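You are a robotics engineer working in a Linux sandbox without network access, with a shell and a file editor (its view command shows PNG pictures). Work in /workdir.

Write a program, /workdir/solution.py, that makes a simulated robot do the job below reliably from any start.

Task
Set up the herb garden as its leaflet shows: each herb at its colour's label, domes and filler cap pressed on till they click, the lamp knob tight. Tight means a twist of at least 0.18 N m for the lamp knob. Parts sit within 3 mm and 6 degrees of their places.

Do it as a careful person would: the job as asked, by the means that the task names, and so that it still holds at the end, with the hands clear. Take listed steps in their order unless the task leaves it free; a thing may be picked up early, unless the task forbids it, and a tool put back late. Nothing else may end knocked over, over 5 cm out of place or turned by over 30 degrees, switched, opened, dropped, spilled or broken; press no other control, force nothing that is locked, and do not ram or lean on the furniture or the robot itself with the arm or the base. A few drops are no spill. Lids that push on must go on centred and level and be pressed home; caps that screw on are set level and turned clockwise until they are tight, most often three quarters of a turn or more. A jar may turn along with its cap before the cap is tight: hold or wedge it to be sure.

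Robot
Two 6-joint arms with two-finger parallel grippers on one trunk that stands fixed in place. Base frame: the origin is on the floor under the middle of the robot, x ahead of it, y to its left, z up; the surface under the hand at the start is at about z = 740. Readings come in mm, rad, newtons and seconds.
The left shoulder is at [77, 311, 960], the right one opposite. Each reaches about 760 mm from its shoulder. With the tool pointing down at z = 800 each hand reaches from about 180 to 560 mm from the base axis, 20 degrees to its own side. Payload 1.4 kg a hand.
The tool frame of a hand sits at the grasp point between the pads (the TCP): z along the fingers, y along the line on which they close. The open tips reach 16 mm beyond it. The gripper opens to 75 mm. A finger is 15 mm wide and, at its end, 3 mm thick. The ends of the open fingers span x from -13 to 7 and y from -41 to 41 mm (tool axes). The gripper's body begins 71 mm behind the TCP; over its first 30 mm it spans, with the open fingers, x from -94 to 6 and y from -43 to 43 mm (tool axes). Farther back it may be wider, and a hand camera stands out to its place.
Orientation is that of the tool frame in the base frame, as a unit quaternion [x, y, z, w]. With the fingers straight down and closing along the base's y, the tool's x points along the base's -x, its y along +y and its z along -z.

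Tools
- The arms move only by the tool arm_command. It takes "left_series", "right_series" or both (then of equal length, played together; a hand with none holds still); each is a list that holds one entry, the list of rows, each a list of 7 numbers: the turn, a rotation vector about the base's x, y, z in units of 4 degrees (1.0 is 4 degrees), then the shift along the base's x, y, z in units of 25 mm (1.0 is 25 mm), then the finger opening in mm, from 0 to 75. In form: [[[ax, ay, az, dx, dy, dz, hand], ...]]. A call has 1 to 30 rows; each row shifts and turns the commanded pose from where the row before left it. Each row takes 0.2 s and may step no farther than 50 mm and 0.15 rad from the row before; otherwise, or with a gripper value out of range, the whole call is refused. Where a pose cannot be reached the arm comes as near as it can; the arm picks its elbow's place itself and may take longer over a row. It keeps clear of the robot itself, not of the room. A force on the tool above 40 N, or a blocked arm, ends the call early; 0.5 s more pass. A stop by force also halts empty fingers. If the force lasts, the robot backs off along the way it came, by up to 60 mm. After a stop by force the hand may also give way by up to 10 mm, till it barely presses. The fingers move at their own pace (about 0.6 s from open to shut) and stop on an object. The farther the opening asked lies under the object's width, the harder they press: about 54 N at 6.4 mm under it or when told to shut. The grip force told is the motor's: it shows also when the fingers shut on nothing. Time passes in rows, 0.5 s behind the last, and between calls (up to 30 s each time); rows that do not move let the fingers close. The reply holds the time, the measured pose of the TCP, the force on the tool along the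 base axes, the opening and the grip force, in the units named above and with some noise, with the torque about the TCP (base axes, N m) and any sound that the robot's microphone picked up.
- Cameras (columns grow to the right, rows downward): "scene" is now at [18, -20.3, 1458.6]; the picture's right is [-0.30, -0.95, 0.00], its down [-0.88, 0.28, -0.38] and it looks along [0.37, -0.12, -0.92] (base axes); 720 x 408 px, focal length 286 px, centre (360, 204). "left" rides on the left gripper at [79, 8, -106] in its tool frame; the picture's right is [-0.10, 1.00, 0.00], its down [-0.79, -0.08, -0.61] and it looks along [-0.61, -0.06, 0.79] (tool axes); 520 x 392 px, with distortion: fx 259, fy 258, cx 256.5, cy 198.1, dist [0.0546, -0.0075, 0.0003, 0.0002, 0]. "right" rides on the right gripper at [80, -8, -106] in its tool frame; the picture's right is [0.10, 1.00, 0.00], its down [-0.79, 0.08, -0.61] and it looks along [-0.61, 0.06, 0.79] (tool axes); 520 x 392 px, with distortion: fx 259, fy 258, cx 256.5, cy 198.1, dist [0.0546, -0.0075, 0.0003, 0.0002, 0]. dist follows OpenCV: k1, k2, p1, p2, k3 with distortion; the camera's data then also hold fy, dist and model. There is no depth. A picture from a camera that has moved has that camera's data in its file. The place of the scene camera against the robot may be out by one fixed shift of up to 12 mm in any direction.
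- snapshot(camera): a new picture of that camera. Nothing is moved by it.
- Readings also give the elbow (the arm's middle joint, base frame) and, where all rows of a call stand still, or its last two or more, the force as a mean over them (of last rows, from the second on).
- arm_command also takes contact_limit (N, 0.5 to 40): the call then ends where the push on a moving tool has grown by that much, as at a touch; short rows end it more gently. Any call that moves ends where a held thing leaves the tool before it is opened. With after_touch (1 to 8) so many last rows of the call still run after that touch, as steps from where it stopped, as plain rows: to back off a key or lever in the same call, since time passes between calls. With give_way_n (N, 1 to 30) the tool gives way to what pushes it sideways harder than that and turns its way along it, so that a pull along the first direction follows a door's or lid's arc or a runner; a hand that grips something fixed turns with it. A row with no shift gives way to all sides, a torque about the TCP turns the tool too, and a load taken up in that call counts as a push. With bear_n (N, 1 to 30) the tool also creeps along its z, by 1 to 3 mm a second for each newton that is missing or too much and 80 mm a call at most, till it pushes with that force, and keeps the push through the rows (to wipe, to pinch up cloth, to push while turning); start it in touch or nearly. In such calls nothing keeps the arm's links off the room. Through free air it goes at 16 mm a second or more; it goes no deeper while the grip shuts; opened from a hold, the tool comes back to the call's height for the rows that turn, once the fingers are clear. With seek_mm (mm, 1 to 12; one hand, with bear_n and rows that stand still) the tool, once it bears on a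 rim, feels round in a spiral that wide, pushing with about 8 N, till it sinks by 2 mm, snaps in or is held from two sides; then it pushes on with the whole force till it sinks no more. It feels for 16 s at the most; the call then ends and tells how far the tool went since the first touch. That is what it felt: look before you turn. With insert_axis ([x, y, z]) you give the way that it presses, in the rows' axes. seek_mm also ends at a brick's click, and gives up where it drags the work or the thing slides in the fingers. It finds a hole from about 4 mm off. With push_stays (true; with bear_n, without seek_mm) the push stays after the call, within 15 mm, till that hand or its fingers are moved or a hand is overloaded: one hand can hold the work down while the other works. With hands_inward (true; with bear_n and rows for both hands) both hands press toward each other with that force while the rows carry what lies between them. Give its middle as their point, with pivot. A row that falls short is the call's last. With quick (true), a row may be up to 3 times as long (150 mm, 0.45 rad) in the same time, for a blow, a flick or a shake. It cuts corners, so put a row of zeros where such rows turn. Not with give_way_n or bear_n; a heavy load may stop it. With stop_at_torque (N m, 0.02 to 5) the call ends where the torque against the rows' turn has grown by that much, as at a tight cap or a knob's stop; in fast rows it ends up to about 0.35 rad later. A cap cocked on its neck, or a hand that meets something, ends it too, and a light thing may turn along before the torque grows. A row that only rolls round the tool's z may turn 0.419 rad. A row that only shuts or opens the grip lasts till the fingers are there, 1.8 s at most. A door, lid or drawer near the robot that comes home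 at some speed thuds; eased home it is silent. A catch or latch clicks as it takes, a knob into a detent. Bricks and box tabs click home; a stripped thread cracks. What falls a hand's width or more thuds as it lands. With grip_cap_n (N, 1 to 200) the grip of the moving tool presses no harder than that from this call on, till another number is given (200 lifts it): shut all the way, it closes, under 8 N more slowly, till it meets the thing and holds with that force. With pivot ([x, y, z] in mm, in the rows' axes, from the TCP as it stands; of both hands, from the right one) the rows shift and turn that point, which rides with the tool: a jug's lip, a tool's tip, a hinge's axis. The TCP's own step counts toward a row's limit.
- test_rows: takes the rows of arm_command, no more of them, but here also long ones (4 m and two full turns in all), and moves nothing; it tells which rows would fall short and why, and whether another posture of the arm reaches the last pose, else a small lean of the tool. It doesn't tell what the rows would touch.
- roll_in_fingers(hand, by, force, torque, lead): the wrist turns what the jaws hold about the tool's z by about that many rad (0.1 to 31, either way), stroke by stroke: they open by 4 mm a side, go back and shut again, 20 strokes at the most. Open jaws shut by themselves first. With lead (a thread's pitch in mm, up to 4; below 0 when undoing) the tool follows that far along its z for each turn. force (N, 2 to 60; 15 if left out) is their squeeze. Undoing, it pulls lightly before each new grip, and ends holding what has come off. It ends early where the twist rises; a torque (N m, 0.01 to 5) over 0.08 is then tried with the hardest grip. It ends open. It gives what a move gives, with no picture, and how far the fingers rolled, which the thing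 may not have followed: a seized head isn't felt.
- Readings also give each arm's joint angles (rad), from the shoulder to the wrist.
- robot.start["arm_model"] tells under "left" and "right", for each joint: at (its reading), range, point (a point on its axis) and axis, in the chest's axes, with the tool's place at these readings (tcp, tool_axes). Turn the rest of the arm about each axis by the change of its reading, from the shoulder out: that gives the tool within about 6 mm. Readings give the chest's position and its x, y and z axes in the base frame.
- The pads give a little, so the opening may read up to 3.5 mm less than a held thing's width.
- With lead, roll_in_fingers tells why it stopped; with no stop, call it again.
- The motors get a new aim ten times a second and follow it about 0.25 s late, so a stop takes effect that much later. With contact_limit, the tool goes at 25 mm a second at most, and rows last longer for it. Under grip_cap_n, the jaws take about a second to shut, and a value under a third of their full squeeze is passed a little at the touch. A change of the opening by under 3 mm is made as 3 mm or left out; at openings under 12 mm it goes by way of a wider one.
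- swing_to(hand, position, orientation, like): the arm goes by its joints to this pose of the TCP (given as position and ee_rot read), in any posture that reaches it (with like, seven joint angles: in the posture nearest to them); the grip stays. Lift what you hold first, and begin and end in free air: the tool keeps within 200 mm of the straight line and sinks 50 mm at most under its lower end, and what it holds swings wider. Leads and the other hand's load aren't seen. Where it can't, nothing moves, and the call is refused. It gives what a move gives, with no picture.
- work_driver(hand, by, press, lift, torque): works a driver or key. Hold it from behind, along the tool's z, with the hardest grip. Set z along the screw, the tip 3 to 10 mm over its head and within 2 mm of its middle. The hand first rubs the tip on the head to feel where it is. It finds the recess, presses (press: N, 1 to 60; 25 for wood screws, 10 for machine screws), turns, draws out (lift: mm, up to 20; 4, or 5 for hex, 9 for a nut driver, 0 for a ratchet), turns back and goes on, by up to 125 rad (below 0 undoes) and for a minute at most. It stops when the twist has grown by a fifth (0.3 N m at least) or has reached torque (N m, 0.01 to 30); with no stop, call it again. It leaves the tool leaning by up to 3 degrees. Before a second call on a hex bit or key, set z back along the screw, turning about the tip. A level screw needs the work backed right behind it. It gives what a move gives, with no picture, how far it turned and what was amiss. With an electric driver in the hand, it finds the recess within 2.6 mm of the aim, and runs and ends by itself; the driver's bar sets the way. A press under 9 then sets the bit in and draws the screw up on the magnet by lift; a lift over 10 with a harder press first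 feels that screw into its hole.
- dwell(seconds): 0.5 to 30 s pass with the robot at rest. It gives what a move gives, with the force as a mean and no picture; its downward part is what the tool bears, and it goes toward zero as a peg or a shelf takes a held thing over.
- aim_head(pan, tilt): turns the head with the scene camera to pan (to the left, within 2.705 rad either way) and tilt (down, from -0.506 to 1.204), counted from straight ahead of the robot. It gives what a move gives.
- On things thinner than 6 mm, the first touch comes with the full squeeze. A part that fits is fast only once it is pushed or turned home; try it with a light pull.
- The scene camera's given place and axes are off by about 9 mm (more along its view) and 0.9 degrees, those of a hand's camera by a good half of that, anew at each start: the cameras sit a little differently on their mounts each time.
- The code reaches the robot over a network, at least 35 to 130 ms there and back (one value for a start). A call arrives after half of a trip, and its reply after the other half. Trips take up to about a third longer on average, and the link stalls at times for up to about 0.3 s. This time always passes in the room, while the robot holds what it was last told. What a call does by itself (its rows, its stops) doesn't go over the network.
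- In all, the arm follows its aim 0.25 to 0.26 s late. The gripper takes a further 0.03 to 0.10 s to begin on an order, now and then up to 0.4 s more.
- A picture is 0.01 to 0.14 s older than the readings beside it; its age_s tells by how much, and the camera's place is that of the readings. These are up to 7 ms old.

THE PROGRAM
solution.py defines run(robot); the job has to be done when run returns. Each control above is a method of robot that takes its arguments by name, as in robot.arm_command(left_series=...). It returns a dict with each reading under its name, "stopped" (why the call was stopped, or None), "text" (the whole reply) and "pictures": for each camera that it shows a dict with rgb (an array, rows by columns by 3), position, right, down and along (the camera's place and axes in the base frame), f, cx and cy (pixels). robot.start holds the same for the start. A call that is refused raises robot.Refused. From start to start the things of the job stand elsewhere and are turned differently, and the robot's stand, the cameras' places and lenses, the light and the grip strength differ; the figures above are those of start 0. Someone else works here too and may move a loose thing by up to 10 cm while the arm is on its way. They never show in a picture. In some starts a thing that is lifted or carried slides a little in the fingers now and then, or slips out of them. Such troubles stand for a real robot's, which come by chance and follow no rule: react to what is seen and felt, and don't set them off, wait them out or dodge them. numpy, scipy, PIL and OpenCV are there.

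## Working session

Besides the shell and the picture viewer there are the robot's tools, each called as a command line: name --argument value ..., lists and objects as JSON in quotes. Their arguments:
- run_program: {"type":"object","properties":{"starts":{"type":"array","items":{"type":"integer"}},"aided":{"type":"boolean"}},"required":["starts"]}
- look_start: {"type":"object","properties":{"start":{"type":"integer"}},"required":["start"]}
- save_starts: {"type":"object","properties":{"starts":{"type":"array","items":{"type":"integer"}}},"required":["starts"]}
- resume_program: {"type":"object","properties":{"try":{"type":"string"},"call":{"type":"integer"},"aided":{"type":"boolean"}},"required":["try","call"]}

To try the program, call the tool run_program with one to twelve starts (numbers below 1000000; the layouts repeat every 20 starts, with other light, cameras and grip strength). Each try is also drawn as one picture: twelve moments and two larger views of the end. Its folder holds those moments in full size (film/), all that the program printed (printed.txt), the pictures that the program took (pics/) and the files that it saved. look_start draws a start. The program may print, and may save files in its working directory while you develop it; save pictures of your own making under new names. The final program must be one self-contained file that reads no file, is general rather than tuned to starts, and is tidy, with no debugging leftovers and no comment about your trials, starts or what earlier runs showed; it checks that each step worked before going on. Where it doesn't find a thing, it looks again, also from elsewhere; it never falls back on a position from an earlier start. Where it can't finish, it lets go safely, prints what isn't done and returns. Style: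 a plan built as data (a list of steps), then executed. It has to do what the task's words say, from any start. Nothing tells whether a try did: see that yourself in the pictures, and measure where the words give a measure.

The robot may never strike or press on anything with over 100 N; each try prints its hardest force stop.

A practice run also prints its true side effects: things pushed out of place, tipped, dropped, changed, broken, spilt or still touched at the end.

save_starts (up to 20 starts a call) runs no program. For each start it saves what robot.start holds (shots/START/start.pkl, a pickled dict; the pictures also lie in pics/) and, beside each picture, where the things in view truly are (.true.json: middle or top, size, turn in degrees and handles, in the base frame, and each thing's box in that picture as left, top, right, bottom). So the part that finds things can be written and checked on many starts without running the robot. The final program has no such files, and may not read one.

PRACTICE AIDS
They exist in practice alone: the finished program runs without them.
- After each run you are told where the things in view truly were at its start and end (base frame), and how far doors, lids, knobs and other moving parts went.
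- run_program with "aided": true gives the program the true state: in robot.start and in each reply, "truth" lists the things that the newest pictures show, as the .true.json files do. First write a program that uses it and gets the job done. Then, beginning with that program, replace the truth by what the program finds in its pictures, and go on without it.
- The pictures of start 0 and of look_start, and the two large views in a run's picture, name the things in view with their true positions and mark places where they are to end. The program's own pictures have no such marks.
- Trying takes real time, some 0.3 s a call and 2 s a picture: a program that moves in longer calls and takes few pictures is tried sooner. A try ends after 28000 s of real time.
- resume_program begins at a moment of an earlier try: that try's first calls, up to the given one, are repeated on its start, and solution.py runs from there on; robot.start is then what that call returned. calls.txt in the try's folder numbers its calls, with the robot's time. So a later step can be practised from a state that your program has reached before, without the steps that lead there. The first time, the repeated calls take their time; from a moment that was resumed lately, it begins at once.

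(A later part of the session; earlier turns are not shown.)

```bash
cd /workdir; cat src/a_geom.py src/b_kit.py
```

```text
import contextlib
import dataclasses
import functools
import itertools

import cv2
import numpy as np
from scipy.linalg import block_diag
from scipy.ndimage import maximum_filter1d
from scipy.spatial import ConvexHull
from scipy.spatial.transform import Rotation

# ---------------------------------------------------------------- poses (4 x 4, mm)

UP = np.array([0.0, 0.0, 1.0])
TABLE = 745.0                                             # roughly; the pictures tell the rest


def pose(at=(0, 0, 0), turn=None):
    T = np.eye(4)
    T[:3, 3] = at
    if turn is not None:
        T[:3, :3] = turn
    return T


def spin(vector):
    return cv2.Rodrigues(np.asarray(vector, float))[0]


def spin_of(turn):
    return Rotation.from_matrix(turn[:3, :3]).as_rotvec()


def about(axis, degrees):
    return spin(np.eye(3)["xyz".index(axis)] * np.radians(degrees))


def inverse(T):
    return pose(-T[:3, :3].T @ T[:3, 3], T[:3, :3].T)


def carry(T, points):
    return np.asarray(points, float) @ T[:3, :3].T + T[:3, 3]


def nudged(T, step):
    """T shifted by step[:3] and turned about its own origin by step[3:], in the outer axes."""
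    return pose(T[:3, 3] + step[:3], spin(step[3:]) @ T[:3, :3])


def between(A, B):
    """The step that nudges A to B."""
    return np.r_[B[:3, 3] - A[:3, 3], spin_of(B[:3, :3] @ A[:3, :3].T)]


def blend(A, B, share):
    """A pose so far on the way from A to B, never turning through the back."""
    a, b = (pose(T[:3, 3], about("z", -yaw_of(T)) @ T[:3, :3]) for T in (A, B))
    yaw = np.radians(yaw_of(A) + share * (yaw_of(B) - yaw_of(A)))
    return nudged(nudged(a, share * between(a, b)), np.r_[0, 0, 0, yaw * UP])


def apart(A, B):
    """How far two poses differ, in mm at a hand's breadth from their origins."""
    return np.linalg.norm(between(A, B) * np.repeat([1, 100], 3))


def yaw_of(T):
    return np.degrees(np.arctan2(-T[0, 1], T[1, 1]))


def lean_of(T):
    return np.degrees(np.arccos(np.clip(T[2, 2], -1, 1)))


def raised(T, height):
    return pose(height * UP) @ T


def lying(T, level):
    """The pose, flat on the table."""
    return pose((*T[:2, 3], level), about("z", yaw_of(T)))


def unit(v):
    return v / (np.linalg.norm(v, axis=-1, keepdims=True) + 1e-12)


def best(rated):
    """Of some (merit, item), the item with the greatest merit."""
    return max(rated, key=lambda pair: pair[0])[1]


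# ---------------------------------------------------------------- shapes

MAT, GLASS, SHEEN = (122, 98, 80), (134, 134, 120), (200, 185, 165)


def ring(radius, z, half=(0, 0), at=(0, 0), n=10):
    """The line at `radius` round a rectangle of `half` sides: a circle, a rounded or (n = 0) a sharp rectangle."""
    points = []
    for k, sign in enumerate(np.array([(1, 1), (-1, 1), (-1, -1), (1, -1)])):
        if n == 0:
            points.append(sign * (np.array(half) + radius))
            continue
        for a in (k + np.arange(n + any(half)) / n) * np.pi / 2:
            points.append(sign * half + radius * np.array([np.cos(a), np.sin(a)]))
    return np.c_[np.array(points) + at, np.full(len(points), float(z))]


def sweep(profile, half=(0, 0), at=(0, 0), n=10, tube=False):
    """A solid from rings (radius, z), listed from the bottom out, up and in again."""
    rings = [ring(r, z, half, at, n) for r, z in profile]
    m, count = len(rings[0]), len(rings)
    faces = []
    for k in range(count if tube else count - 1):
        a, b = k * m, (k + 1) % count * m
        for i in range(m):
            j = (i + 1) % m
            faces += [(a + i, a + j, b + j), (a + i, b + j, b + i)]
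    if not tube:
        top = (count - 1) * m
        for i in range(1, m - 1):
            faces += [(0, i + 1, i), (top, top + i, top + i + 1)]
    return np.vstack(rings), np.array(faces)


def block(half, low, high, at=(0, 0)):
    return sweep([(0, low), (0, high)], half, at, 0)


def frame(half, wall, low, high, at=(0, 0)):
    return sweep([(0, low), (wall, low), (wall, high), (0, high)], half, at, 0, True)


def hull(points):
    points = np.array(points, float)
    h = ConvexHull(points, qhull_options="QJ")
    faces = h.simplices.copy()
    a, b, c = points[faces].transpose(1, 0, 2)
    flip = np.sum(np.cross(b - a, c - a) * h.equations[:, :3], 1) < 0
    faces[flip] = faces[flip, ::-1]
    return points, faces


def patch(line):
    """A flat mark that looks up: a label, or the mouth of a hole."""
    return line + 0.02 * UP, np.array([(0, i, i + 1) for i in range(1, len(line) - 1)])


class Shape:
    """Coloured solids; gives the edges that a camera would see, and what a ray meets."""

    def __init__(self, solids):
        self.clear, self.shiny = solids[0][0] == GLASS, solids[0][0] == SHEEN
        starts = np.cumsum([0] + [len(points) for _, (points, _) in solids])
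        self.points = np.vstack([points for _, (points, _) in solids])
        self.faces = np.vstack([faces + start for (_, (_, faces)), start in zip(solids, starts)])
        self.colours = np.vstack([np.tile(colour, (len(faces), 1)) for colour, (_, faces) in solids]).astype(float)
        a, b, c = self.points[self.faces].transpose(1, 0, 2)
        self.normals = unit(np.cross(b - a, c - a))
        sides = {}
        for k, face in enumerate(self.faces.tolist()):
            for i, j in zip(face, face[1:] + face[:1]):
                sides[i, j] = k
        edges = np.array([(i, j, k, sides.get((j, i), k)) for (i, j), k in sides.items() if i < j or (j, i) not in sides])
        bend = np.sum(self.normals[edges[:, 2]] * self.normals[edges[:, 3]], 1)
        bend[edges[:, 2] == edges[:, 3]] = 0
        edges, self.sharp = edges[bend < 0.99999], bend[bend < 0.99999] < 0.6
        self.ends, self.left, self.right = edges[:, :2], self.normals[edges[:, 2]], self.normals[edges[:, 3]]
        self.middle = (self.points.min(0) + self.points.max(0)) / 2
        self.radius = np.linalg.norm(self.points - self.middle, axis=1).max()

    def depth(self, turn):
        """How far it reaches below its origin when turned so."""
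        return -(self.points @ turn[2, :3]).min()

    def outline(self, eye, focal, spacing):
        """Edge numbers and places along them, about `spacing` pixels apart, seen from `eye`."""
        a, b = self.points[self.ends].transpose(1, 0, 2)
        sight = eye - (a + b) / 2
        distance = np.maximum(np.linalg.norm(sight, axis=1), 30)
        left, right = np.sum(self.left * sight, 1) > 0, np.sum(self.right * sight, 1) > 0
        seen = np.flatnonzero((left != right) | (self.sharp & left & right))
        length = np.linalg.norm(np.cross((b - a)[seen], unit(sight[seen])), axis=1) * focal / distance[seen]
        total = np.r_[0, np.cumsum(length)]
        marks = np.arange(spacing / 2, total[-1], spacing)
        k = np.searchsorted(total, marks) - 1
        return seen[k], (marks - total[k]) / length[k]

    @functools.lru_cache(maxsize=None)
    def skin(self, spacing):
        """Points all over the faces, about so far apart."""
        found = []
        for a, b, c in self.points[self.faces]:
            n = int(np.linalg.norm([b - a, c - b, a - c], axis=1).max() / spacing * 2) + 1
            i, j = np.nonzero(np.add.outer(range(n + 1), range(n + 1)) <= n)
            found.append(a + np.outer(i / n, b - a) + np.outer(j / n, c - a))
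        found = np.vstack([self.points] + found)
        return found[np.unique(np.round(found / spacing), axis=0, return_index=True)[1]]

    def cast(self, eye, rays):
        """For unit rays from `eye`: the numbers of those that meet a face, how far off, and which face."""
        towards = self.middle - eye
        near = np.flatnonzero(towards @ towards - np.maximum(rays @ towards, 0) ** 2 < self.radius ** 2)
        front = np.flatnonzero(np.sum((self.points[self.faces[:, 0]] - eye) * self.normals, 1) < 0)
        if not len(near) or not len(front):
            return near[:0], near[:0], near[:0]
        a, b, c = (self.points[self.faces[front]] - eye).transpose(1, 0, 2)
        u, v, w = (rays[near] @ np.cross(p, q).T for p, q in ((b, a), (c, b), (a, c)))
        i, j = np.nonzero((u >= 0) & (v >= 0) & (w >= 0))
        return near[i], np.sum(a * np.cross(c, b), 1)[j] / (u[i, j] + v[i, j] + w[i, j] + 1e-9), front[j]


class Ground(Shape):
    """The mat: its rim is a landmark, and it hides nothing."""

    def outline(self, eye, focal, spacing):
        return super().outline(eye, focal, 2.5 * spacing)

    def cast(self, eye, rays):
        return np.zeros((3, 0), int)


def cast(things, eye, rays):
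    """Distance, shaded colour and number (-1: none) of the first thing on each ray; things are (shape, pose)."""
    depth, colour, owner = np.full(len(rays), 1e4), np.tile(np.array(MAT, float), (len(rays), 1)), np.full(len(rays), -1)
    for k, (shape, T) in enumerate(things):
        i, far, face = shape.cast(carry(inverse(T), eye), rays @ T[:3, :3])
        order = np.argsort(-far)
        order = order[far[order] < depth[i[order]]]
        i, face = i[order], face[order]
        depth[i], owner[i] = far[order], k
        colour[i] = shape.colours[face] * (1 - (0.15 if shape.clear else 0.38) * (1 - shape.normals[face] @ T[2, :3]))[:, None]
    return depth, colour, owner


# ---------------------------------------------------------------- pictures

def hues(colour):
    """Log brightness, redness and yellowness."""
    red, green, blue = np.moveaxis(np.maximum(np.asarray(colour, np.float32)[..., :3], 0), -1, 0)
    total = red + green + blue + 60
    return np.stack([np.log(total), (red - green) / total, (green - blue) / total], -1)


def kinship(seen, expected):
    """From 1 for hues that the same stuff shows in some light, to 0."""
    miss, vivid = (seen - expected) ** 2, 0.022 + 0.3 * np.linalg.norm(expected[..., 1:], axis=-1)
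    return np.exp(-0.5 * (miss[..., 0] / 0.3 ** 2 + (miss[..., 1] + miss[..., 2]) / vivid ** 2))


class Picture:
    """tone holds the colours, balanced on the mat, and as a fourth channel the green tint of clear plastic."""

    def __init__(self, data):
        self.rgb = np.asarray(data["rgb"])
        self.height, self.width = self.rgb.shape[:2]
        self.focal = np.array([data["f"], data.get("fy", data["f"])], float)
        self.centre = np.array([data["cx"], data["cy"]], float) - 0.5 * ("dist" not in data)
        self.dist = np.array(data.get("dist", np.zeros(5)), float)
        axes = np.array([data["right"], data["down"], data["along"]], float).T
        self.told = pose(data["position"], Rotation.from_matrix(axes).as_matrix())
        self.pose = self.told
        tone = cv2.GaussianBlur(self.rgb.astype(np.float32), (0, 0), 0.6)
        grid = np.mgrid[4:self.width:6, 4:self.height:6].reshape(2, -1).T
        x, y, _ = self.on_level(grid, TABLE).T
        colours = tone[grid[:, 1], grid[:, 0]][(np.abs(x - 480) < 200) & (np.abs(y) < 360)]
        mat = np.array(MAT) * (0.97, 1.04, 1.08)
        for width in (0.03, 0.02, 0.015, 0.015):
            weight = np.exp(-0.5 * np.sum(((hues(colours) - hues(mat)) / [10 * width, width, width]) ** 2, 1))
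            mat = (weight @ colours + 10 * mat) / (weight.sum() + 10)
        tone *= MAT / mat
        tint = cv2.GaussianBlur(np.clip(-2000 * hues(tone)[..., 1], -160, 10), (0, 0), 1.2)
        self.tone = np.dstack([tone, tint])

    def blurred(self, sigma):
        return cv2.GaussianBlur(self.tone, (0, 0), max(sigma, 0.1))

    def pixels(self, local):
        """Pixels of points given in the camera's frame."""
        flat = local[..., :2] / np.maximum(local[..., 2:], 1e-3)
        r2 = np.minimum(np.sum(flat ** 2, -1, keepdims=True), 3)
        k1, k2, p1, p2, k3 = self.dist
        x, y = flat[..., :1], flat[..., 1:]
        skew = np.concatenate([2 * p1 * x * y + p2 * (r2 + 2 * x * x), p1 * (r2 + 2 * y * y) + 2 * p2 * x * y], -1)
        return (flat * (1 + r2 * (k1 + r2 * (k2 + r2 * k3))) + skew) * self.focal + self.centre

    def project(self, points):
        return self.pixels(carry(inverse(self.pose), points))

    def rays(self, pixels):
        K = np.array([[self.focal[0], 0, self.centre[0]], [0, self.focal[1], self.centre[1]], [0, 0, 1]])
        flat = cv2.undistortPoints(np.asarray(pixels, float).reshape(-1, 1, 2), K, self.dist)[:, 0]
        return unit(np.c_[flat, np.ones(len(flat))] @ self.pose[:3, :3].T)

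    def on_level(self, pixels, z):
        rays, eye = self.rays(pixels), self.pose[:3, 3]
        return eye + rays * ((z - eye[2]) / np.minimum(rays[:, 2:], -1e-3))

    def inside(self, pixels, border=3):
        return np.all((pixels > border) & (pixels < [self.width - 1 - border, self.height - 1 - border]), -1)

    def sample(self, pixels, image=None):
        pixels = np.asarray(pixels, np.float32)
        grid = pixels.reshape(len(pixels), -1, 2)
        image = self.tone if image is None else image
        out = np.vstack([cv2.remap(image, g[..., 0], g[..., 1], cv2.INTER_LINEAR, borderMode=cv2.BORDER_REPLICATE)
                         for g in np.array_split(grid, len(grid) // 30000 + 1)])
        return out.reshape(pixels.shape[:-1] + image.shape[2:])

    def edges(self, pixels, normals, contrast, reach, floor=2.0):
        """For each point the offset of the likeliest edge along its normal, and that edge's weight (0: none)."""
        steps = np.arange(-reach - 1, reach + 1.01, 0.5)
        line = pixels[:, None] + steps[:, None] * normals[:, None]
        side = 1.2 * normals[:, None, ::-1] * [1, -1]
        colour = (self.sample(line - side) + self.sample(line) + self.sample(line + side)) / 3
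        change = colour[:, 2:] - colour[:, :-2]
        known = np.linalg.norm(contrast, axis=1, keepdims=True) > 12
        slope = np.where(known, np.einsum("nkc,nc->nk", change, unit(contrast)), np.linalg.norm(change[..., :3], axis=2)) / 3 ** 0.5
        before, at, after, steps = slope[:, :-2], slope[:, 1:-1], slope[:, 2:], steps[2:-2]
        peak = (at >= before) & (at > after) & (at > floor)
        merit = peak * np.sqrt(np.abs(at)) * np.exp(-0.5 * (steps / (0.6 * reach)) ** 2)
        row, k = np.arange(len(pixels)), merit.argmax(1)
        before, at, after = before[row, k], at[row, k], after[row, k]
        offset = steps[k] + 0.25 * (after - before) / np.maximum(2 * at - before - after, 1e-6)
        found = peak[row, k]
        return np.where(found, offset, 0), found * np.where(known[:, 0], 1, 0.3) * at ** 2 / (at ** 2 + (2.5 * floor) ** 2)
from a_geom import *

# ---------------------------------------------------------------- the kit (mm; origins at the middle of the foot, x to the back)

WHITE, PALE, GREY, BLACK = (245, 236, 225), (180, 172, 160), (153, 153, 143), (66, 63, 60)
STEEL, RUBBER, HOLE = (170, 165, 155), (48, 48, 48), (60, 49, 40)
BLUE, FOAM, SOIL = (80, 135, 182), (42, 102, 152), (50, 34, 22)
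HERBS = {"basil": (80, 150, 68), "dill": (234, 185, 57), "thyme": (144, 91, 163), "chive": (234, 126, 59)}
HOLES = [(36, -52), (36, 52), (-26, -52), (-26, 52)]
LABELS = [(5.2, -52.2), (5.2, 52.2), (-58.4, -52.2), (-58.4, 52.2)]
FILLER, SOCKET, PUMP_POCKET, FILTER_POCKET = (-44, 0), (85, 0), (0, 22), (0, -24)
TANK, RIM, FLOOR, DECK_TOP = (68.1, 88.2), 58, 6, 12


def slab(half, corner, profile, at=(0, 0), n=5):
    return sweep([(corner + out, z) for out, z in profile], np.subtract(half, corner), at, n)


def handle(half, x, low, high):
    return slab(half, 2.5, [(0, low), (0, high - 2.5), (-0.7, high - 0.7), (-2.4, high)], (x, 0), 2)


def deck_solids(herbs=()):
    return ([(GREY, slab(TANK, 16, [(0, 7), (0, DECK_TOP)])), (GREY, handle((18.4, 5), 7, DECK_TOP, 29)),
             (HOLE, patch(ring(10.2, DECK_TOP, at=FILLER)))] + [(HOLE, patch(ring(16.6, DECK_TOP, at=at))) for at in HOLES]
            + [(HERBS[herb], patch(ring(0, DECK_TOP, (4.1, 18), at, 0))) for herb, at in zip(herbs, LABELS)])


class Kind:
    """A sort of part. folds: how many ways round it looks the same (0: round); tips: the height at which the fingertips
    hold it; widths: its width between them, by the tool's yaw on it; squeeze: the grip that it takes (N)."""

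    def __init__(self, solids, count=1, folds=0, tips=None, widths=None, squeeze=None, hold=0, shape=Shape):
        self.solids, self.shape, self.count, self.folds = solids, shape(solids), count, folds
        self.tips, self.widths, self.squeeze, self.hold = tips, widths, squeeze, hold
        self.height = self.shape.points[:, 2].max()

    def stances(self):
        """The poses in which it can lie on a level, upright first."""
        def height(turn):
            return self.shape.skin(4).mean(0) @ turn[2] + self.shape.depth(turn)

        turns = [min((about(axis, angle) for angle in range(70, 111)), key=height) for axis in "yx"[:1 + bool(self.folds)]]
        return [np.eye(4)] + [pose(self.shape.depth(turn) * UP, turn) for turn in turns + [about("y", 180)] if height(turn) < 35]


KIT = {
    "tank": Kind([(WHITE, slab(TANK, 16, [(0, 0), (0, RIM), (-4, RIM), (-4, FLOOR)])), (WHITE, frame((7.2, 12.5), 6.3, 20, 56, SOCKET)),
                  (PALE, patch(ring(12, FLOOR, np.subtract(TANK, 16), n=5))),
                  (GREY, frame((15, 21), 4, FLOOR, 16, PUMP_POCKET)), (GREY, frame((17.8, 7.9), 3, FLOOR, 17.7, FILTER_POCKET))],
                 folds=1, tips=36, widths={90: 4}, squeeze=50, hold=-66),
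    "deck": Kind(deck_solids(), folds=1, tips=15, widths={0: 10}, squeeze=50, hold=3),
    "lamp": Kind([(WHITE, slab((32, 75), 14, [(-1.5, 0), (0, 1.5), (0, 10.1), (-1.5, 11.6)])), (GREY, handle((20.6, 5.8), 13.3, 11.6, 26.8)),
                  (WHITE, block((20.4, 13), 0, 10.7, (52.4, 0))), (WHITE, frame((5.5, 8.2), 6.8, 0, 18.3, SOCKET))],
                 folds=1, tips=14.5, widths={0: 11.6}, squeeze=50, hold=13.7),
    "mast": Kind([(SHEEN, slab((6.9, 11.9), 1.2, [(0, 0), (0, 135.5)], n=1)), (BLACK, block((5.4, 8.2), 135.5, 153.7)),
                  (BLACK, sweep([(2.7, 153.7), (2.7, 168)], n=4))], folds=2, tips=100, widths={0: 24, 90: 14}, squeeze=35),
    "pump": Kind([(BLACK, block((14, 19.8), 0, 31.2)), (GREY, sweep([(4.5, 31.2), (4.5, 44)], n=5))],
                 folds=2, tips=16, widths={0: 40, 90: 28}, squeeze=25),
    "filter": Kind([(FOAM, block((17, 7), 0, 34))], folds=2, tips=18, widths={0: 14, 90: 34}, squeeze=25),
    "basket": Kind([(WHITE, sweep([(12.1, 0), (16.7, 38), (20.6, 38), (20.6, 45.8), (19.6, 47.6), (14.4, 47.6), (13.2, 46), (9.5, 4)]))],
                   count=4, tips=41, widths={0: 41}, squeeze=10),
    **{herb: Kind([(SOIL, sweep([(9.2, 0), (12.3, 36), (12.4, 50.2)])), (colour, sweep([(12.5, 50.2), (12.5, 56)]))],
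                  tips=47, widths={0: 25}, squeeze=6) for herb, colour in HERBS.items()},
    "cap": Kind([(BLUE, sweep([(13, 8), (13, 18.8), (11.5, 20.5)])), (RUBBER, sweep([(9, 0), (9, 8)]))], tips=11, widths={0: 26}, squeeze=15),
    "knob": Kind([(BLACK, sweep([(7.7, 0), (7.7, 5), (12.2, 5), (12.2, 16)])), ((5, 5, 5), patch(ring(3, 16, n=5)))],
                 tips=5.5, widths={0: 24.5}, squeeze=25),
    "dome": Kind([(GLASS, sweep([(22.9, 0), (22.2, 23), (20.4, 28), (13.3, 33.8), (1, 35.8)]))],
                 count=4, tips=12, widths={0: 47}, squeeze=8),
    "holder": Kind([(STEEL, sweep([(11.2, 0), (14.6, 0), (14.6, 14), (11.2, 14)], tube=True))], count=0),
    "stand": Kind([(STEEL, frame((7.8, 12.9), 4, 0, 17.8))], count=0, folds=2),
    "mat": Kind([(MAT, slab((169.5, 349.5), 19.5, [(0, -9), (0, 0)]))], count=0, folds=2, shape=Ground),
}
STANDS_IN = {"mast": "stand", **{herb: "holder" for herb in HERBS}}
MAST_IN_STAND = Shape(KIT["mast"].solids + KIT["stand"].solids)
TANK_IN_SHADE = Shape(KIT["tank"].solids[:2] + [(HOLE, patch(ring(16, RIM, np.subtract(TANK, 16), n=5)))])


class Thing:
    """Something in the room. host is what it has been built onto, stand what it came in."""

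    def __init__(self, name, T, shape=None):
        self.name, self.kind, self.pose = name, KIT.get(name), T
        self.shape = shape or self.kind.shape
        self.host = self.stand = None
        self.lost, self.taken_at = False, T

    @property
    def middle(self):
        return carry(self.pose, self.shape.middle)

    @property
    def in_stand(self):
        return bool(self.stand) and np.linalg.norm(between(self.stand.pose, self.pose)[:3]) < 8

    @property
    def upright(self):
        return lean_of(self.pose) < 20

    def covers(self, other):
        """Whether the other's middle lies over this thing's ground plan."""
        plan = carry(self.pose, self.shape.points)[:, :2].astype(np.float32)
        return cv2.pointPolygonTest(cv2.convexHull(plan), other.middle[:2].tolist(), True) > -6


# ---------------------------------------------------------------- the hand (tool frame)

# Cuts through a finger: z, then x of its edges near to and far from the camera, then y of its inner and outer face.
FINGER = np.array([(-63.3, 8.6, -89.7, 3.1, 22.6), (-54.2, 7.7, -67.8, 2.7, 22.7), (-31, 6.1, -48.5, 2.3, 14.9),
                   (-12.2, 6.1, -30.7, 0.7, 7), (15.7, 5.1, -7.6, 0, 2.6)])
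TIP, PAD, TIPS = np.array([-1.5, 0, 15.7]), np.array([-2.0, 0, 10]), np.array([(5.1, 0, 15.7), (-7.6, 0, 15.7)])


def finger(side, pad=0.0):
    cuts = FINGER + pad * np.array([0.5, 1, -1, -1, 1])
    points = np.array([[(near, inner, z), (near, outer, z), (far, outer, z), (far, inner, z)] for z, near, far, inner, outer in cuts])
    faces = sweep([(0, z) for z in cuts[:, 0]], (1, 1), n=0)[1]
    return Shape([(RUBBER, (points.reshape(-1, 3) * [1, side, 1], faces[:, ::side]))])


FINGERS = {side: finger(side) for side in (1, -1)}
SCREENS = {side: finger(side, 1.0) for side in (1, -1)}
BODY = Shape([(RUBBER, block((53, 50), -101, -60, (-43, 0))), (RUBBER, block((45, 42), -190, -101, (-44, 0)))])
CAMERA = Shape([(RUBBER, hull([(x + dx, y, z + dz) for x, z, r in ((82, -109, 17), (5, -170, 10))
                               for dx in (-r, r) for dz in (-r, r) for y in (-r - 8, r + 8)]))])


def hand_parts(tool, width):
    """What of a hand hides things from its camera."""
    return [Thing("finger", tool @ pose((0, side * width / 2, 0)), SCREENS[side]) for side in (1, -1)] + [Thing("hand", tool, BODY)]


def hand_points(width):
    """Points all over a hand that is open so wide."""
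    return np.vstack([FINGERS[side].skin(5) + (0, side * width / 2, 0) for side in (1, -1)] + [BODY.skin(6), CAMERA.skin(8)])
```

```bash
cd /workdir; cat src/c_chain.py src/d_sight.py
```

```text
from a_geom import *

# ---------------------------------------------------------------- kinematics

DOWN = np.diag([-1.0, 1.0, -1.0])


def pointing(yaw, tilt):
    """The tool turned by yaw about the vertical, its fingers leaning away from the camera by tilt."""
    return about("z", yaw) @ about("y", -tilt) @ DOWN


class Chain:
    """One arm's joints. Joint angles and poses may come in stacks."""

    def __init__(self, start, side):
        model = start["arm_model"][side]
        chest = pose(start["chest position"], Rotation.from_matrix(np.transpose(start["chest axes"])).as_matrix())
        self.real = real = np.linalg.norm(model["axis"], axis=1) > 0.5
        self.rest = np.array(model["at"])[real]
        self.low, self.high = np.array(model["range"])[real].T
        self.points = carry(chest, model["point"])[real]
        self.axes = unit(np.array(model["axis"])[real]) @ chest[:3, :3].T
        self.tool = chest @ pose(model["tcp"], Rotation.from_matrix(np.transpose(model["tool_axes"])).as_matrix())
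        self.twists = np.zeros((6, 4, 4))
        self.twists[:, :3, :3] = np.cross(np.eye(3), self.axes[:, None])
        self.bend(np.zeros(15))

    def bend(self, flaws):
        """Shifts the joints' zeros (6 numbers), the tool on the wrist (6) and the whole arm (3)."""
        self.rest, self.points = self.rest - flaws[:6], self.points + flaws[12:]
        self.tool = pose(flaws[12:]) @ self.tool @ pose(flaws[6:9], spin(flaws[9:12]))
        self.twists[:, :3, 3] = np.cross(self.points, self.axes)

    def bending(self, q):
        """How the tool shifts and turns with each flaw."""
        T, J = self.forward(q)
        return np.c_[J, np.kron(np.eye(2), T[:3, :3]), np.eye(6, 3)]

    def forward(self, q):
        """The tool's pose, and how it shifts and turns with each joint."""
        turn = (q - self.rest)[..., None, None]
        links = np.eye(4) + np.sin(turn) * self.twists + (1 - np.cos(turn)) * (self.twists @ self.twists)
        for k in range(1, 6):
            links[..., k, :, :] = links[..., k - 1, :, :] @ links[..., k, :, :]
        T = links[..., 5, :, :] @ self.tool
        axes = np.einsum("...kij,kj->...ki", links[..., :3, :3], self.axes)
        points = np.einsum("...kij,kj->...ki", links[..., :3, :3], self.points) + links[..., :3, 3]
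        return T, np.concatenate([np.cross(axes, T[..., None, :3, 3] - points), axes], -1).swapaxes(-1, -2)

    def solve(self, T, q, rounds=30):
        """Joint angles near q for the pose T, and by how many mm they miss it."""
        q = np.broadcast_to(q, T.shape[:-2] + (6,)).copy()
        scale = np.array([1, 1, 1, 200, 200, 200])
        for _ in range(rounds):
            now, J = self.forward(q)
            turn = Rotation.from_matrix(T[..., :3, :3] @ now[..., :3, :3].swapaxes(-1, -2)).as_rotvec()
            miss = np.concatenate([T[..., :3, 3] - now[..., :3, 3], turn], -1) * scale
            if np.abs(miss).max() < 0.003:
                break
            J = J * scale[:, None]
            step = np.linalg.solve(J.swapaxes(-1, -2) @ J + 60 * np.eye(6), J.swapaxes(-1, -2) @ miss[..., None])[..., 0]
            q = np.clip(q + step / np.maximum(1, np.abs(step).max(-1, keepdims=True) / 0.4), self.low, self.high)
        return q, np.linalg.norm(miss, axis=-1)
from b_kit import *

# ---------------------------------------------------------------- fitting outlines to a picture

PRIOR = 1.5                                               # what a pose's spread counts for beside one clear edge point


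def loose(shift, rise, lean, yaw):
    """How far a pose may be out: mm along the table and upright, degrees about a level and the upright axis."""
    return np.diag(np.r_[shift, shift, rise, np.radians([lean, lean, yaw])])


class Outline:
    """The edges of some things that a picture should show; screens only hide them. Once the things are nearly
    placed, the colours of bare metal and of the background are taken from the picture.
    A row holds: the thing's number, a point and its edge's direction, the contrast across it, and which way is outward."""

    def __init__(self, picture, things, screens=(), placed=False):
        self.picture, self.things = picture, things
        eye, parts = picture.pose[:3, 3], []
        for k, thing in enumerate(things):
            edge, along = thing.shape.outline(carry(inverse(thing.pose), eye), picture.focal[0], 2.5)
            a, b = thing.shape.points[thing.shape.ends[edge]].transpose(1, 0, 2)
            parts.append(np.c_[np.full(len(edge), k), a + (b - a) * along[:, None], unit(b - a), np.zeros((len(edge), 5))])
        self.rows = np.vstack(parts)
        local = carry(inverse(picture.pose), self.lines()[0])
        self.rows = self.rows[picture.inside(picture.pixels(local)) & (np.abs(local[:, :2]).max(1) < 1.5 * local[:, 2] - 20)]
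        if not len(self.rows):
            return
        points, pixels, normals = self.lines()
        rays = picture.rays(np.r_[pixels + 0.5 * normals, pixels - 0.5 * normals])
        solid = [(thing.shape, thing.pose) for thing in [*things, *screens]]
        depth, colour, owner = (a.reshape((2, -1) + a.shape[1:]) for a in cast(solid, eye, rays))
        if placed:
            beyond = picture.sample(np.stack([pixels + 3.5 * normals, pixels - 3.5 * normals]))
            unknown = np.array([shape.shiny for shape, _ in solid] + [True])[owner]
            colour = np.where(unknown[..., None], beyond[..., :3], colour)
        glass = np.array([shape.clear for shape, _ in solid] + [False])[owner]
        self.rows[:, 7:10] = (colour[0] - colour[1]) * ~glass.any(0)[:, None]
        self.rows[:, 10] = 60.0 * (1 * glass[0] - glass[1]) * (owner.min(0) < 0)
        self.rows[:, 11] = (1 * (owner[1] == self.owner) - (owner[0] == self.owner)) * (0.5 + glass.any(0))
        clear = depth.max(0) > np.linalg.norm(points - eye, axis=1) - 3
        screened = np.any((owner >= len(things)) & (depth < np.linalg.norm(points - eye, axis=1) + 3), 0)
        self.rows = self.rows[clear & ~screened & (np.linalg.norm(self.rows[:, 7:11], axis=1) > 12)]

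    @property
    def owner(self):
        return self.rows[:, 0].astype(int)

    def lines(self):
        """Where the samples are now: in space, in the picture, and the normals of their edges there."""
        T = np.array([thing.pose for thing in self.things])[self.owner]
        points = np.einsum("nij,nj->ni", T[:, :3, :3], self.rows[:, 1:4]) + T[:, :3, 3]
        pixels = self.picture.project(points)
        ahead = self.picture.project(points + 0.1 * np.einsum("nij,nj->ni", T[:, :3, :3], self.rows[:, 4:7]))
        return points, pixels, unit(ahead - pixels)[:, ::-1] * [1, -1]

    def measure(self, reach):
        """Per sample: the offset of the likeliest edge, and its weight."""
        return self.picture.edges(*self.lines()[1:], self.rows[:, 7:11], reach)

    def motions(self, freedoms):
        """How each sample moves in the picture with each of the freedoms' steps."""
        points, pixels, _ = self.lines()
        slope = np.stack([self.picture.project(points + 0.01 * e) - pixels for e in np.eye(3)], -1) / 0.01
        columns = []
        for free in freedoms:
            sign = np.array([thing in free.group for thing in self.things], float)[self.owner] - (self.picture in free.group)
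            columns.append(sign[:, None, None] * np.dstack([slope, np.cross((points - free.centre)[:, None], slope)]) @ free.spread)
        return np.dstack(columns)

    def agreement(self):
        """Per thing: the share of its samples that lie on an edge, and their number."""
        if not len(self.rows):
            return {thing: (0.0, 0) for thing in self.things}
        offset, weight = self.measure(2)
        strength = np.minimum(np.linalg.norm(self.rows[:, 7:11], axis=1), 80)
        hit = (np.abs(offset) < 1.1) * np.minimum(weight / np.minimum(strength / 130, 0.5), 1)
        good, total, count = (np.bincount(self.owner, w, len(self.things)) for w in (hit * strength, strength, None))
        return {thing: (good[k] / max(total[k], 1), count[k]) for k, thing in enumerate(self.things)}


def share_of(shares, things, most=np.inf):
    """How well some things show together, each counting for so many points at most; and at how many points."""
    share, count = np.transpose([shares[thing] for thing in things])
    count = np.minimum(count, most)
    return share @ count / max(count.sum(), 1), count.sum()


def move(group, change):
    for member in group:
        member.pose = change @ member.pose


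def put(group, poses):
    for member, T in zip(group, poses):
        member.pose = T


class Freedom:
    """Things and pictures that may move as one, turning about a centre; moved counts in units of the spread."""

    def __init__(self, group, spread, centre=None):
        self.group, self.spread, self.moved = group, spread, np.zeros(6)
        self.centre = group[0].middle if centre is None else centre

    def go(self, moved):
        was, now = (nudged(pose(self.centre), self.spread @ step) for step in (self.moved, moved))
        move(self.group, now @ inverse(was))
        self.moved = moved


def fit(views, freedoms, *stages, placed=True):
    """Lays things' outlines on the edges in some views (picture, things, screens), and tells how the last view agrees.
    Each stage draws the outlines anew and lists how far off edges are sought. Things may look a little swollen or shrunk."""
    for reaches in stages:
        outlines = [Outline(*view, placed) for view in views]
        swell = block_diag(*[outline.rows[:, 11:] * np.eye(len(outline.things))[outline.owner] for outline in outlines])
        swell = swell[:, swell.any(0)]
        for reach in reaches if len(swell) > 5 else ():
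            seen = [outline for outline in outlines if len(outline.rows)]
            offset, weight = np.hstack([outline.measure(reach) for outline in seen])
            J = np.c_[np.vstack([np.einsum("ni,nik->nk", outline.lines()[2], outline.motions(freedoms)) for outline in seen]), swell]
            moved, step = np.concatenate([free.moved for free in freedoms] + [np.zeros(swell.shape[1])]), np.zeros(J.shape[1])
            for _ in range(5):
                trust = weight / (1 + ((offset - J @ step) / (0.3 * reach)) ** 2)
                step = np.linalg.solve(J.T @ (J * trust[:, None]) + PRIOR * np.eye(len(step)), J.T @ (trust * offset) - PRIOR * moved)
            for k, free in enumerate(freedoms):
                free.go((moved + step)[6 * k:6 * k + 6])
    return outlines[-1].agreement()


def scatter(view, free, width):
    """Tries thousands of moves of a freedom, so many spreads wide and then ever closer round the best, for the one
    that lays most samples on edges."""
    outline = Outline(*view)
    if len(outline.rows) < 12:
        return
    draw, picture = np.random.default_rng(0), outline.picture
    chance = np.bincount(outline.owner)[outline.owner] ** -0.5
    use = draw.choice(len(chance), min(len(chance), 160), replace=False, p=chance / chance.sum())
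    pixels, normals = (a[use, None] for a in outline.lines()[1:])
    motions, contrast, elite = outline.motions([free])[use], unit(outline.rows[use, 7:11]), np.zeros((1, 6))
    for count, size, blur in ((6000, 1, 2), (2000, 0.35, 1.6), (1500, 0.15, 1.2), (1000, 0.06, 1)):
        tries = np.r_[elite, elite[draw.integers(len(elite), size=count)] + draw.normal(0, width * size, (count, 6))]
        at, soft = pixels + (motions @ (tries - free.moved).T).swapaxes(1, 2), picture.blurred(blur)
        change = picture.sample(at + 1.4 * blur * normals, soft) - picture.sample(at - 1.4 * blur * normals, soft)
        merit = np.tanh(np.einsum("nkc,nc->nk", change, contrast) / 30).mean(0) - 0.015 * np.linalg.norm(tries, axis=1) / width
        elite = tries[np.argsort(-merit)[:12]]
    free.go(elite[0])


def refit(view, free, widths, bonus=0.0, least=0.0):
    """Searches ever wider till the view agrees well, and keeps what agrees best for how far it moves things.
    A move has to gain the bonus, and to reach the least share. Tells the agreement."""
    start, shares = free.moved, Outline(*view, True).agreement()
    rated = [(max(share_of(shares, view[1], 200)[0] + bonus, least), (start, shares))]
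    for width in widths:
        if max(merit for merit, _ in rated) < 0.7:
            free.go(start)
            if width:
                scatter(view, free, width)
            shares = fit([view], [free], (3, 3) if width else (5, 4), (3, 2))
            rated.append((share_of(shares, view[1], 200)[0] - min(0.02 * np.linalg.norm(free.moved), 0.3), (free.moved, shares)))
    moved, shares = best(rated)
    free.go(moved)
    return shares


# ---------------------------------------------------------------- searching a picture

@functools.lru_cache(maxsize=None)
def template(shape, azimuth, elevation):
    """Points on a shape and just outside its outline as seen from that side (degrees), the shape's hues there,
    and what each point counts for when it shows that hue."""
    right, up, back = (about("z", azimuth + 90) @ about("x", 90 - elevation)).T
    flat = (shape.points - shape.middle) @ np.c_[right, up]
    low, high = flat.min(0), flat.max(0)
    margin = 3 + 0.1 * (high - low).min()
    counts = np.round(np.sqrt(260 * (high - low + 2 * margin) / (high - low + 2 * margin)[::-1])).astype(int)
    u, v = np.meshgrid(*map(np.linspace, low - margin, high + margin, counts))
    board = shape.middle + u.reshape(-1, 1) * right + v.reshape(-1, 1) * up
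    eye = shape.middle + 600 * back
    rays = unit(board - eye)
    depth, colour, owner = cast([(shape, np.eye(4))], eye, rays)
    on = owner == 0
    distance = np.linalg.norm(board[~on, None] - board[on], axis=2)
    rim = np.abs(distance.min(1) - margin) < 0.6 * margin
    shades = hues(np.r_[colour[on], colour[on][distance[rim].argmin(1)]])
    worth = 1.05 - kinship(hues(MAT), shades)
    worth[:on.sum()] /= worth[:on.sum()].sum()
    worth[on.sum():] /= -worth[on.sum():].sum() / 0.8
    return np.r_[(eye + rays * depth[:, None])[on], board[~on][rim]], shades, worth


def likeness(picture, shape, poses, blur):
    """How well the picture's colours show the shape at each of these poses (1 at best)."""
    view = unit(np.einsum("nji,nj->ni", poses[:, :3, :3], picture.pose[:3, 3] - poses[:, :3, 3]) - shape.middle)
    sides = np.round(np.degrees(np.c_[np.arctan2(view[:, 1], view[:, 0]) / 20, np.arcsin(view[:, 2]) / 12])).astype(int)
    local, soft, score = inverse(picture.pose) @ poses, hues(picture.blurred(blur)), np.zeros(len(poses))
    for side in np.unique(sides, axis=0):
        use = np.flatnonzero(np.all(sides == side, 1))
        points, shades, worth = template(shape, 20 * side[0], 12 * side[1])
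        pixels = picture.pixels((points @ local[use, :3, :3].swapaxes(1, 2) + local[use, None, :3, 3]).astype(np.float32))
        score[use] = np.where(picture.inside(pixels, 0), kinship(picture.sample(pixels, soft), shades), 0.3) @ worth
    return score


def search(picture, shape, folds, stance, low, high, wanted, ground=None):
    """The likeliest poses of a shape that rests in `stance` somewhere between the corners low and high.
    ground tells how much higher it would rest at each of some poses."""
    girth = np.ptp(carry(stance, shape.points)[:, :2], axis=0).min()
    step, turn = 2 + min(girth / 5, 12), np.radians(min(30, 1500 / shape.radius))
    eye = picture.pose[:3, 3]
    yaws = np.arange(0, 2 * np.pi / folds, turn) if folds else [0]
    grid = np.stack(np.meshgrid(np.arange(low[0], high[0], step), np.arange(low[1], high[1], step), yaws), -1).reshape(-1, 3)

    def poses(places):
        T = np.tile(np.eye(4), (len(places), 1, 1))
        yaw = places[:, 2] if folds else np.arctan2(eye[1] - places[:, 1], eye[0] - places[:, 0])
        T[:, :2, 3], T[:, :3, :3] = places[:, :2], Rotation.from_rotvec(yaw[:, None] * UP).as_matrix()
        T = T @ stance
        T[:, 2, 3] += ground(T) if ground else 0
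        return T

    middles = carry(inverse(picture.pose), (poses(grid) @ np.r_[shape.middle, 1])[:, :3])
    seen = picture.inside(picture.pixels(middles)) & (np.abs(middles[:, :2]).max(1) < 1.5 * middles[:, 2] - 30)
    if not seen.any():
        return []
    grid, scale = grid[seen], picture.focal[0] / np.median(middles[seen, 2])
    peaks = []
    for place in grid[np.argsort(-likeness(picture, shape, poses(grid), 0.15 * step * scale))[:2000]]:
        if len(peaks) < 2 * wanted + 6 and all(np.hypot(*(place - other)[:2]) > 1.5 * step or abs(place[2] - other[2]) > 1.5 * turn for other in peaks):
            peaks.append(place)
    peaks = np.array(peaks)
    pattern = np.stack(np.meshgrid([0, -step, step], [0, -step, step], [0, -turn, turn] if folds else [0]), -1).reshape(-1, 3)
    for size in (0.6, 0.4, 0.25, 0.12):
        near = peaks[:, None] + size * pattern
        score = likeness(picture, shape, poses(near.reshape(-1, 3)), 0).reshape(len(peaks), -1)
        peaks = near[np.arange(len(peaks)), score.argmax(1)]
    return sorted(zip(score.max(1), poses(peaks)), key=lambda found: -found[0])
```

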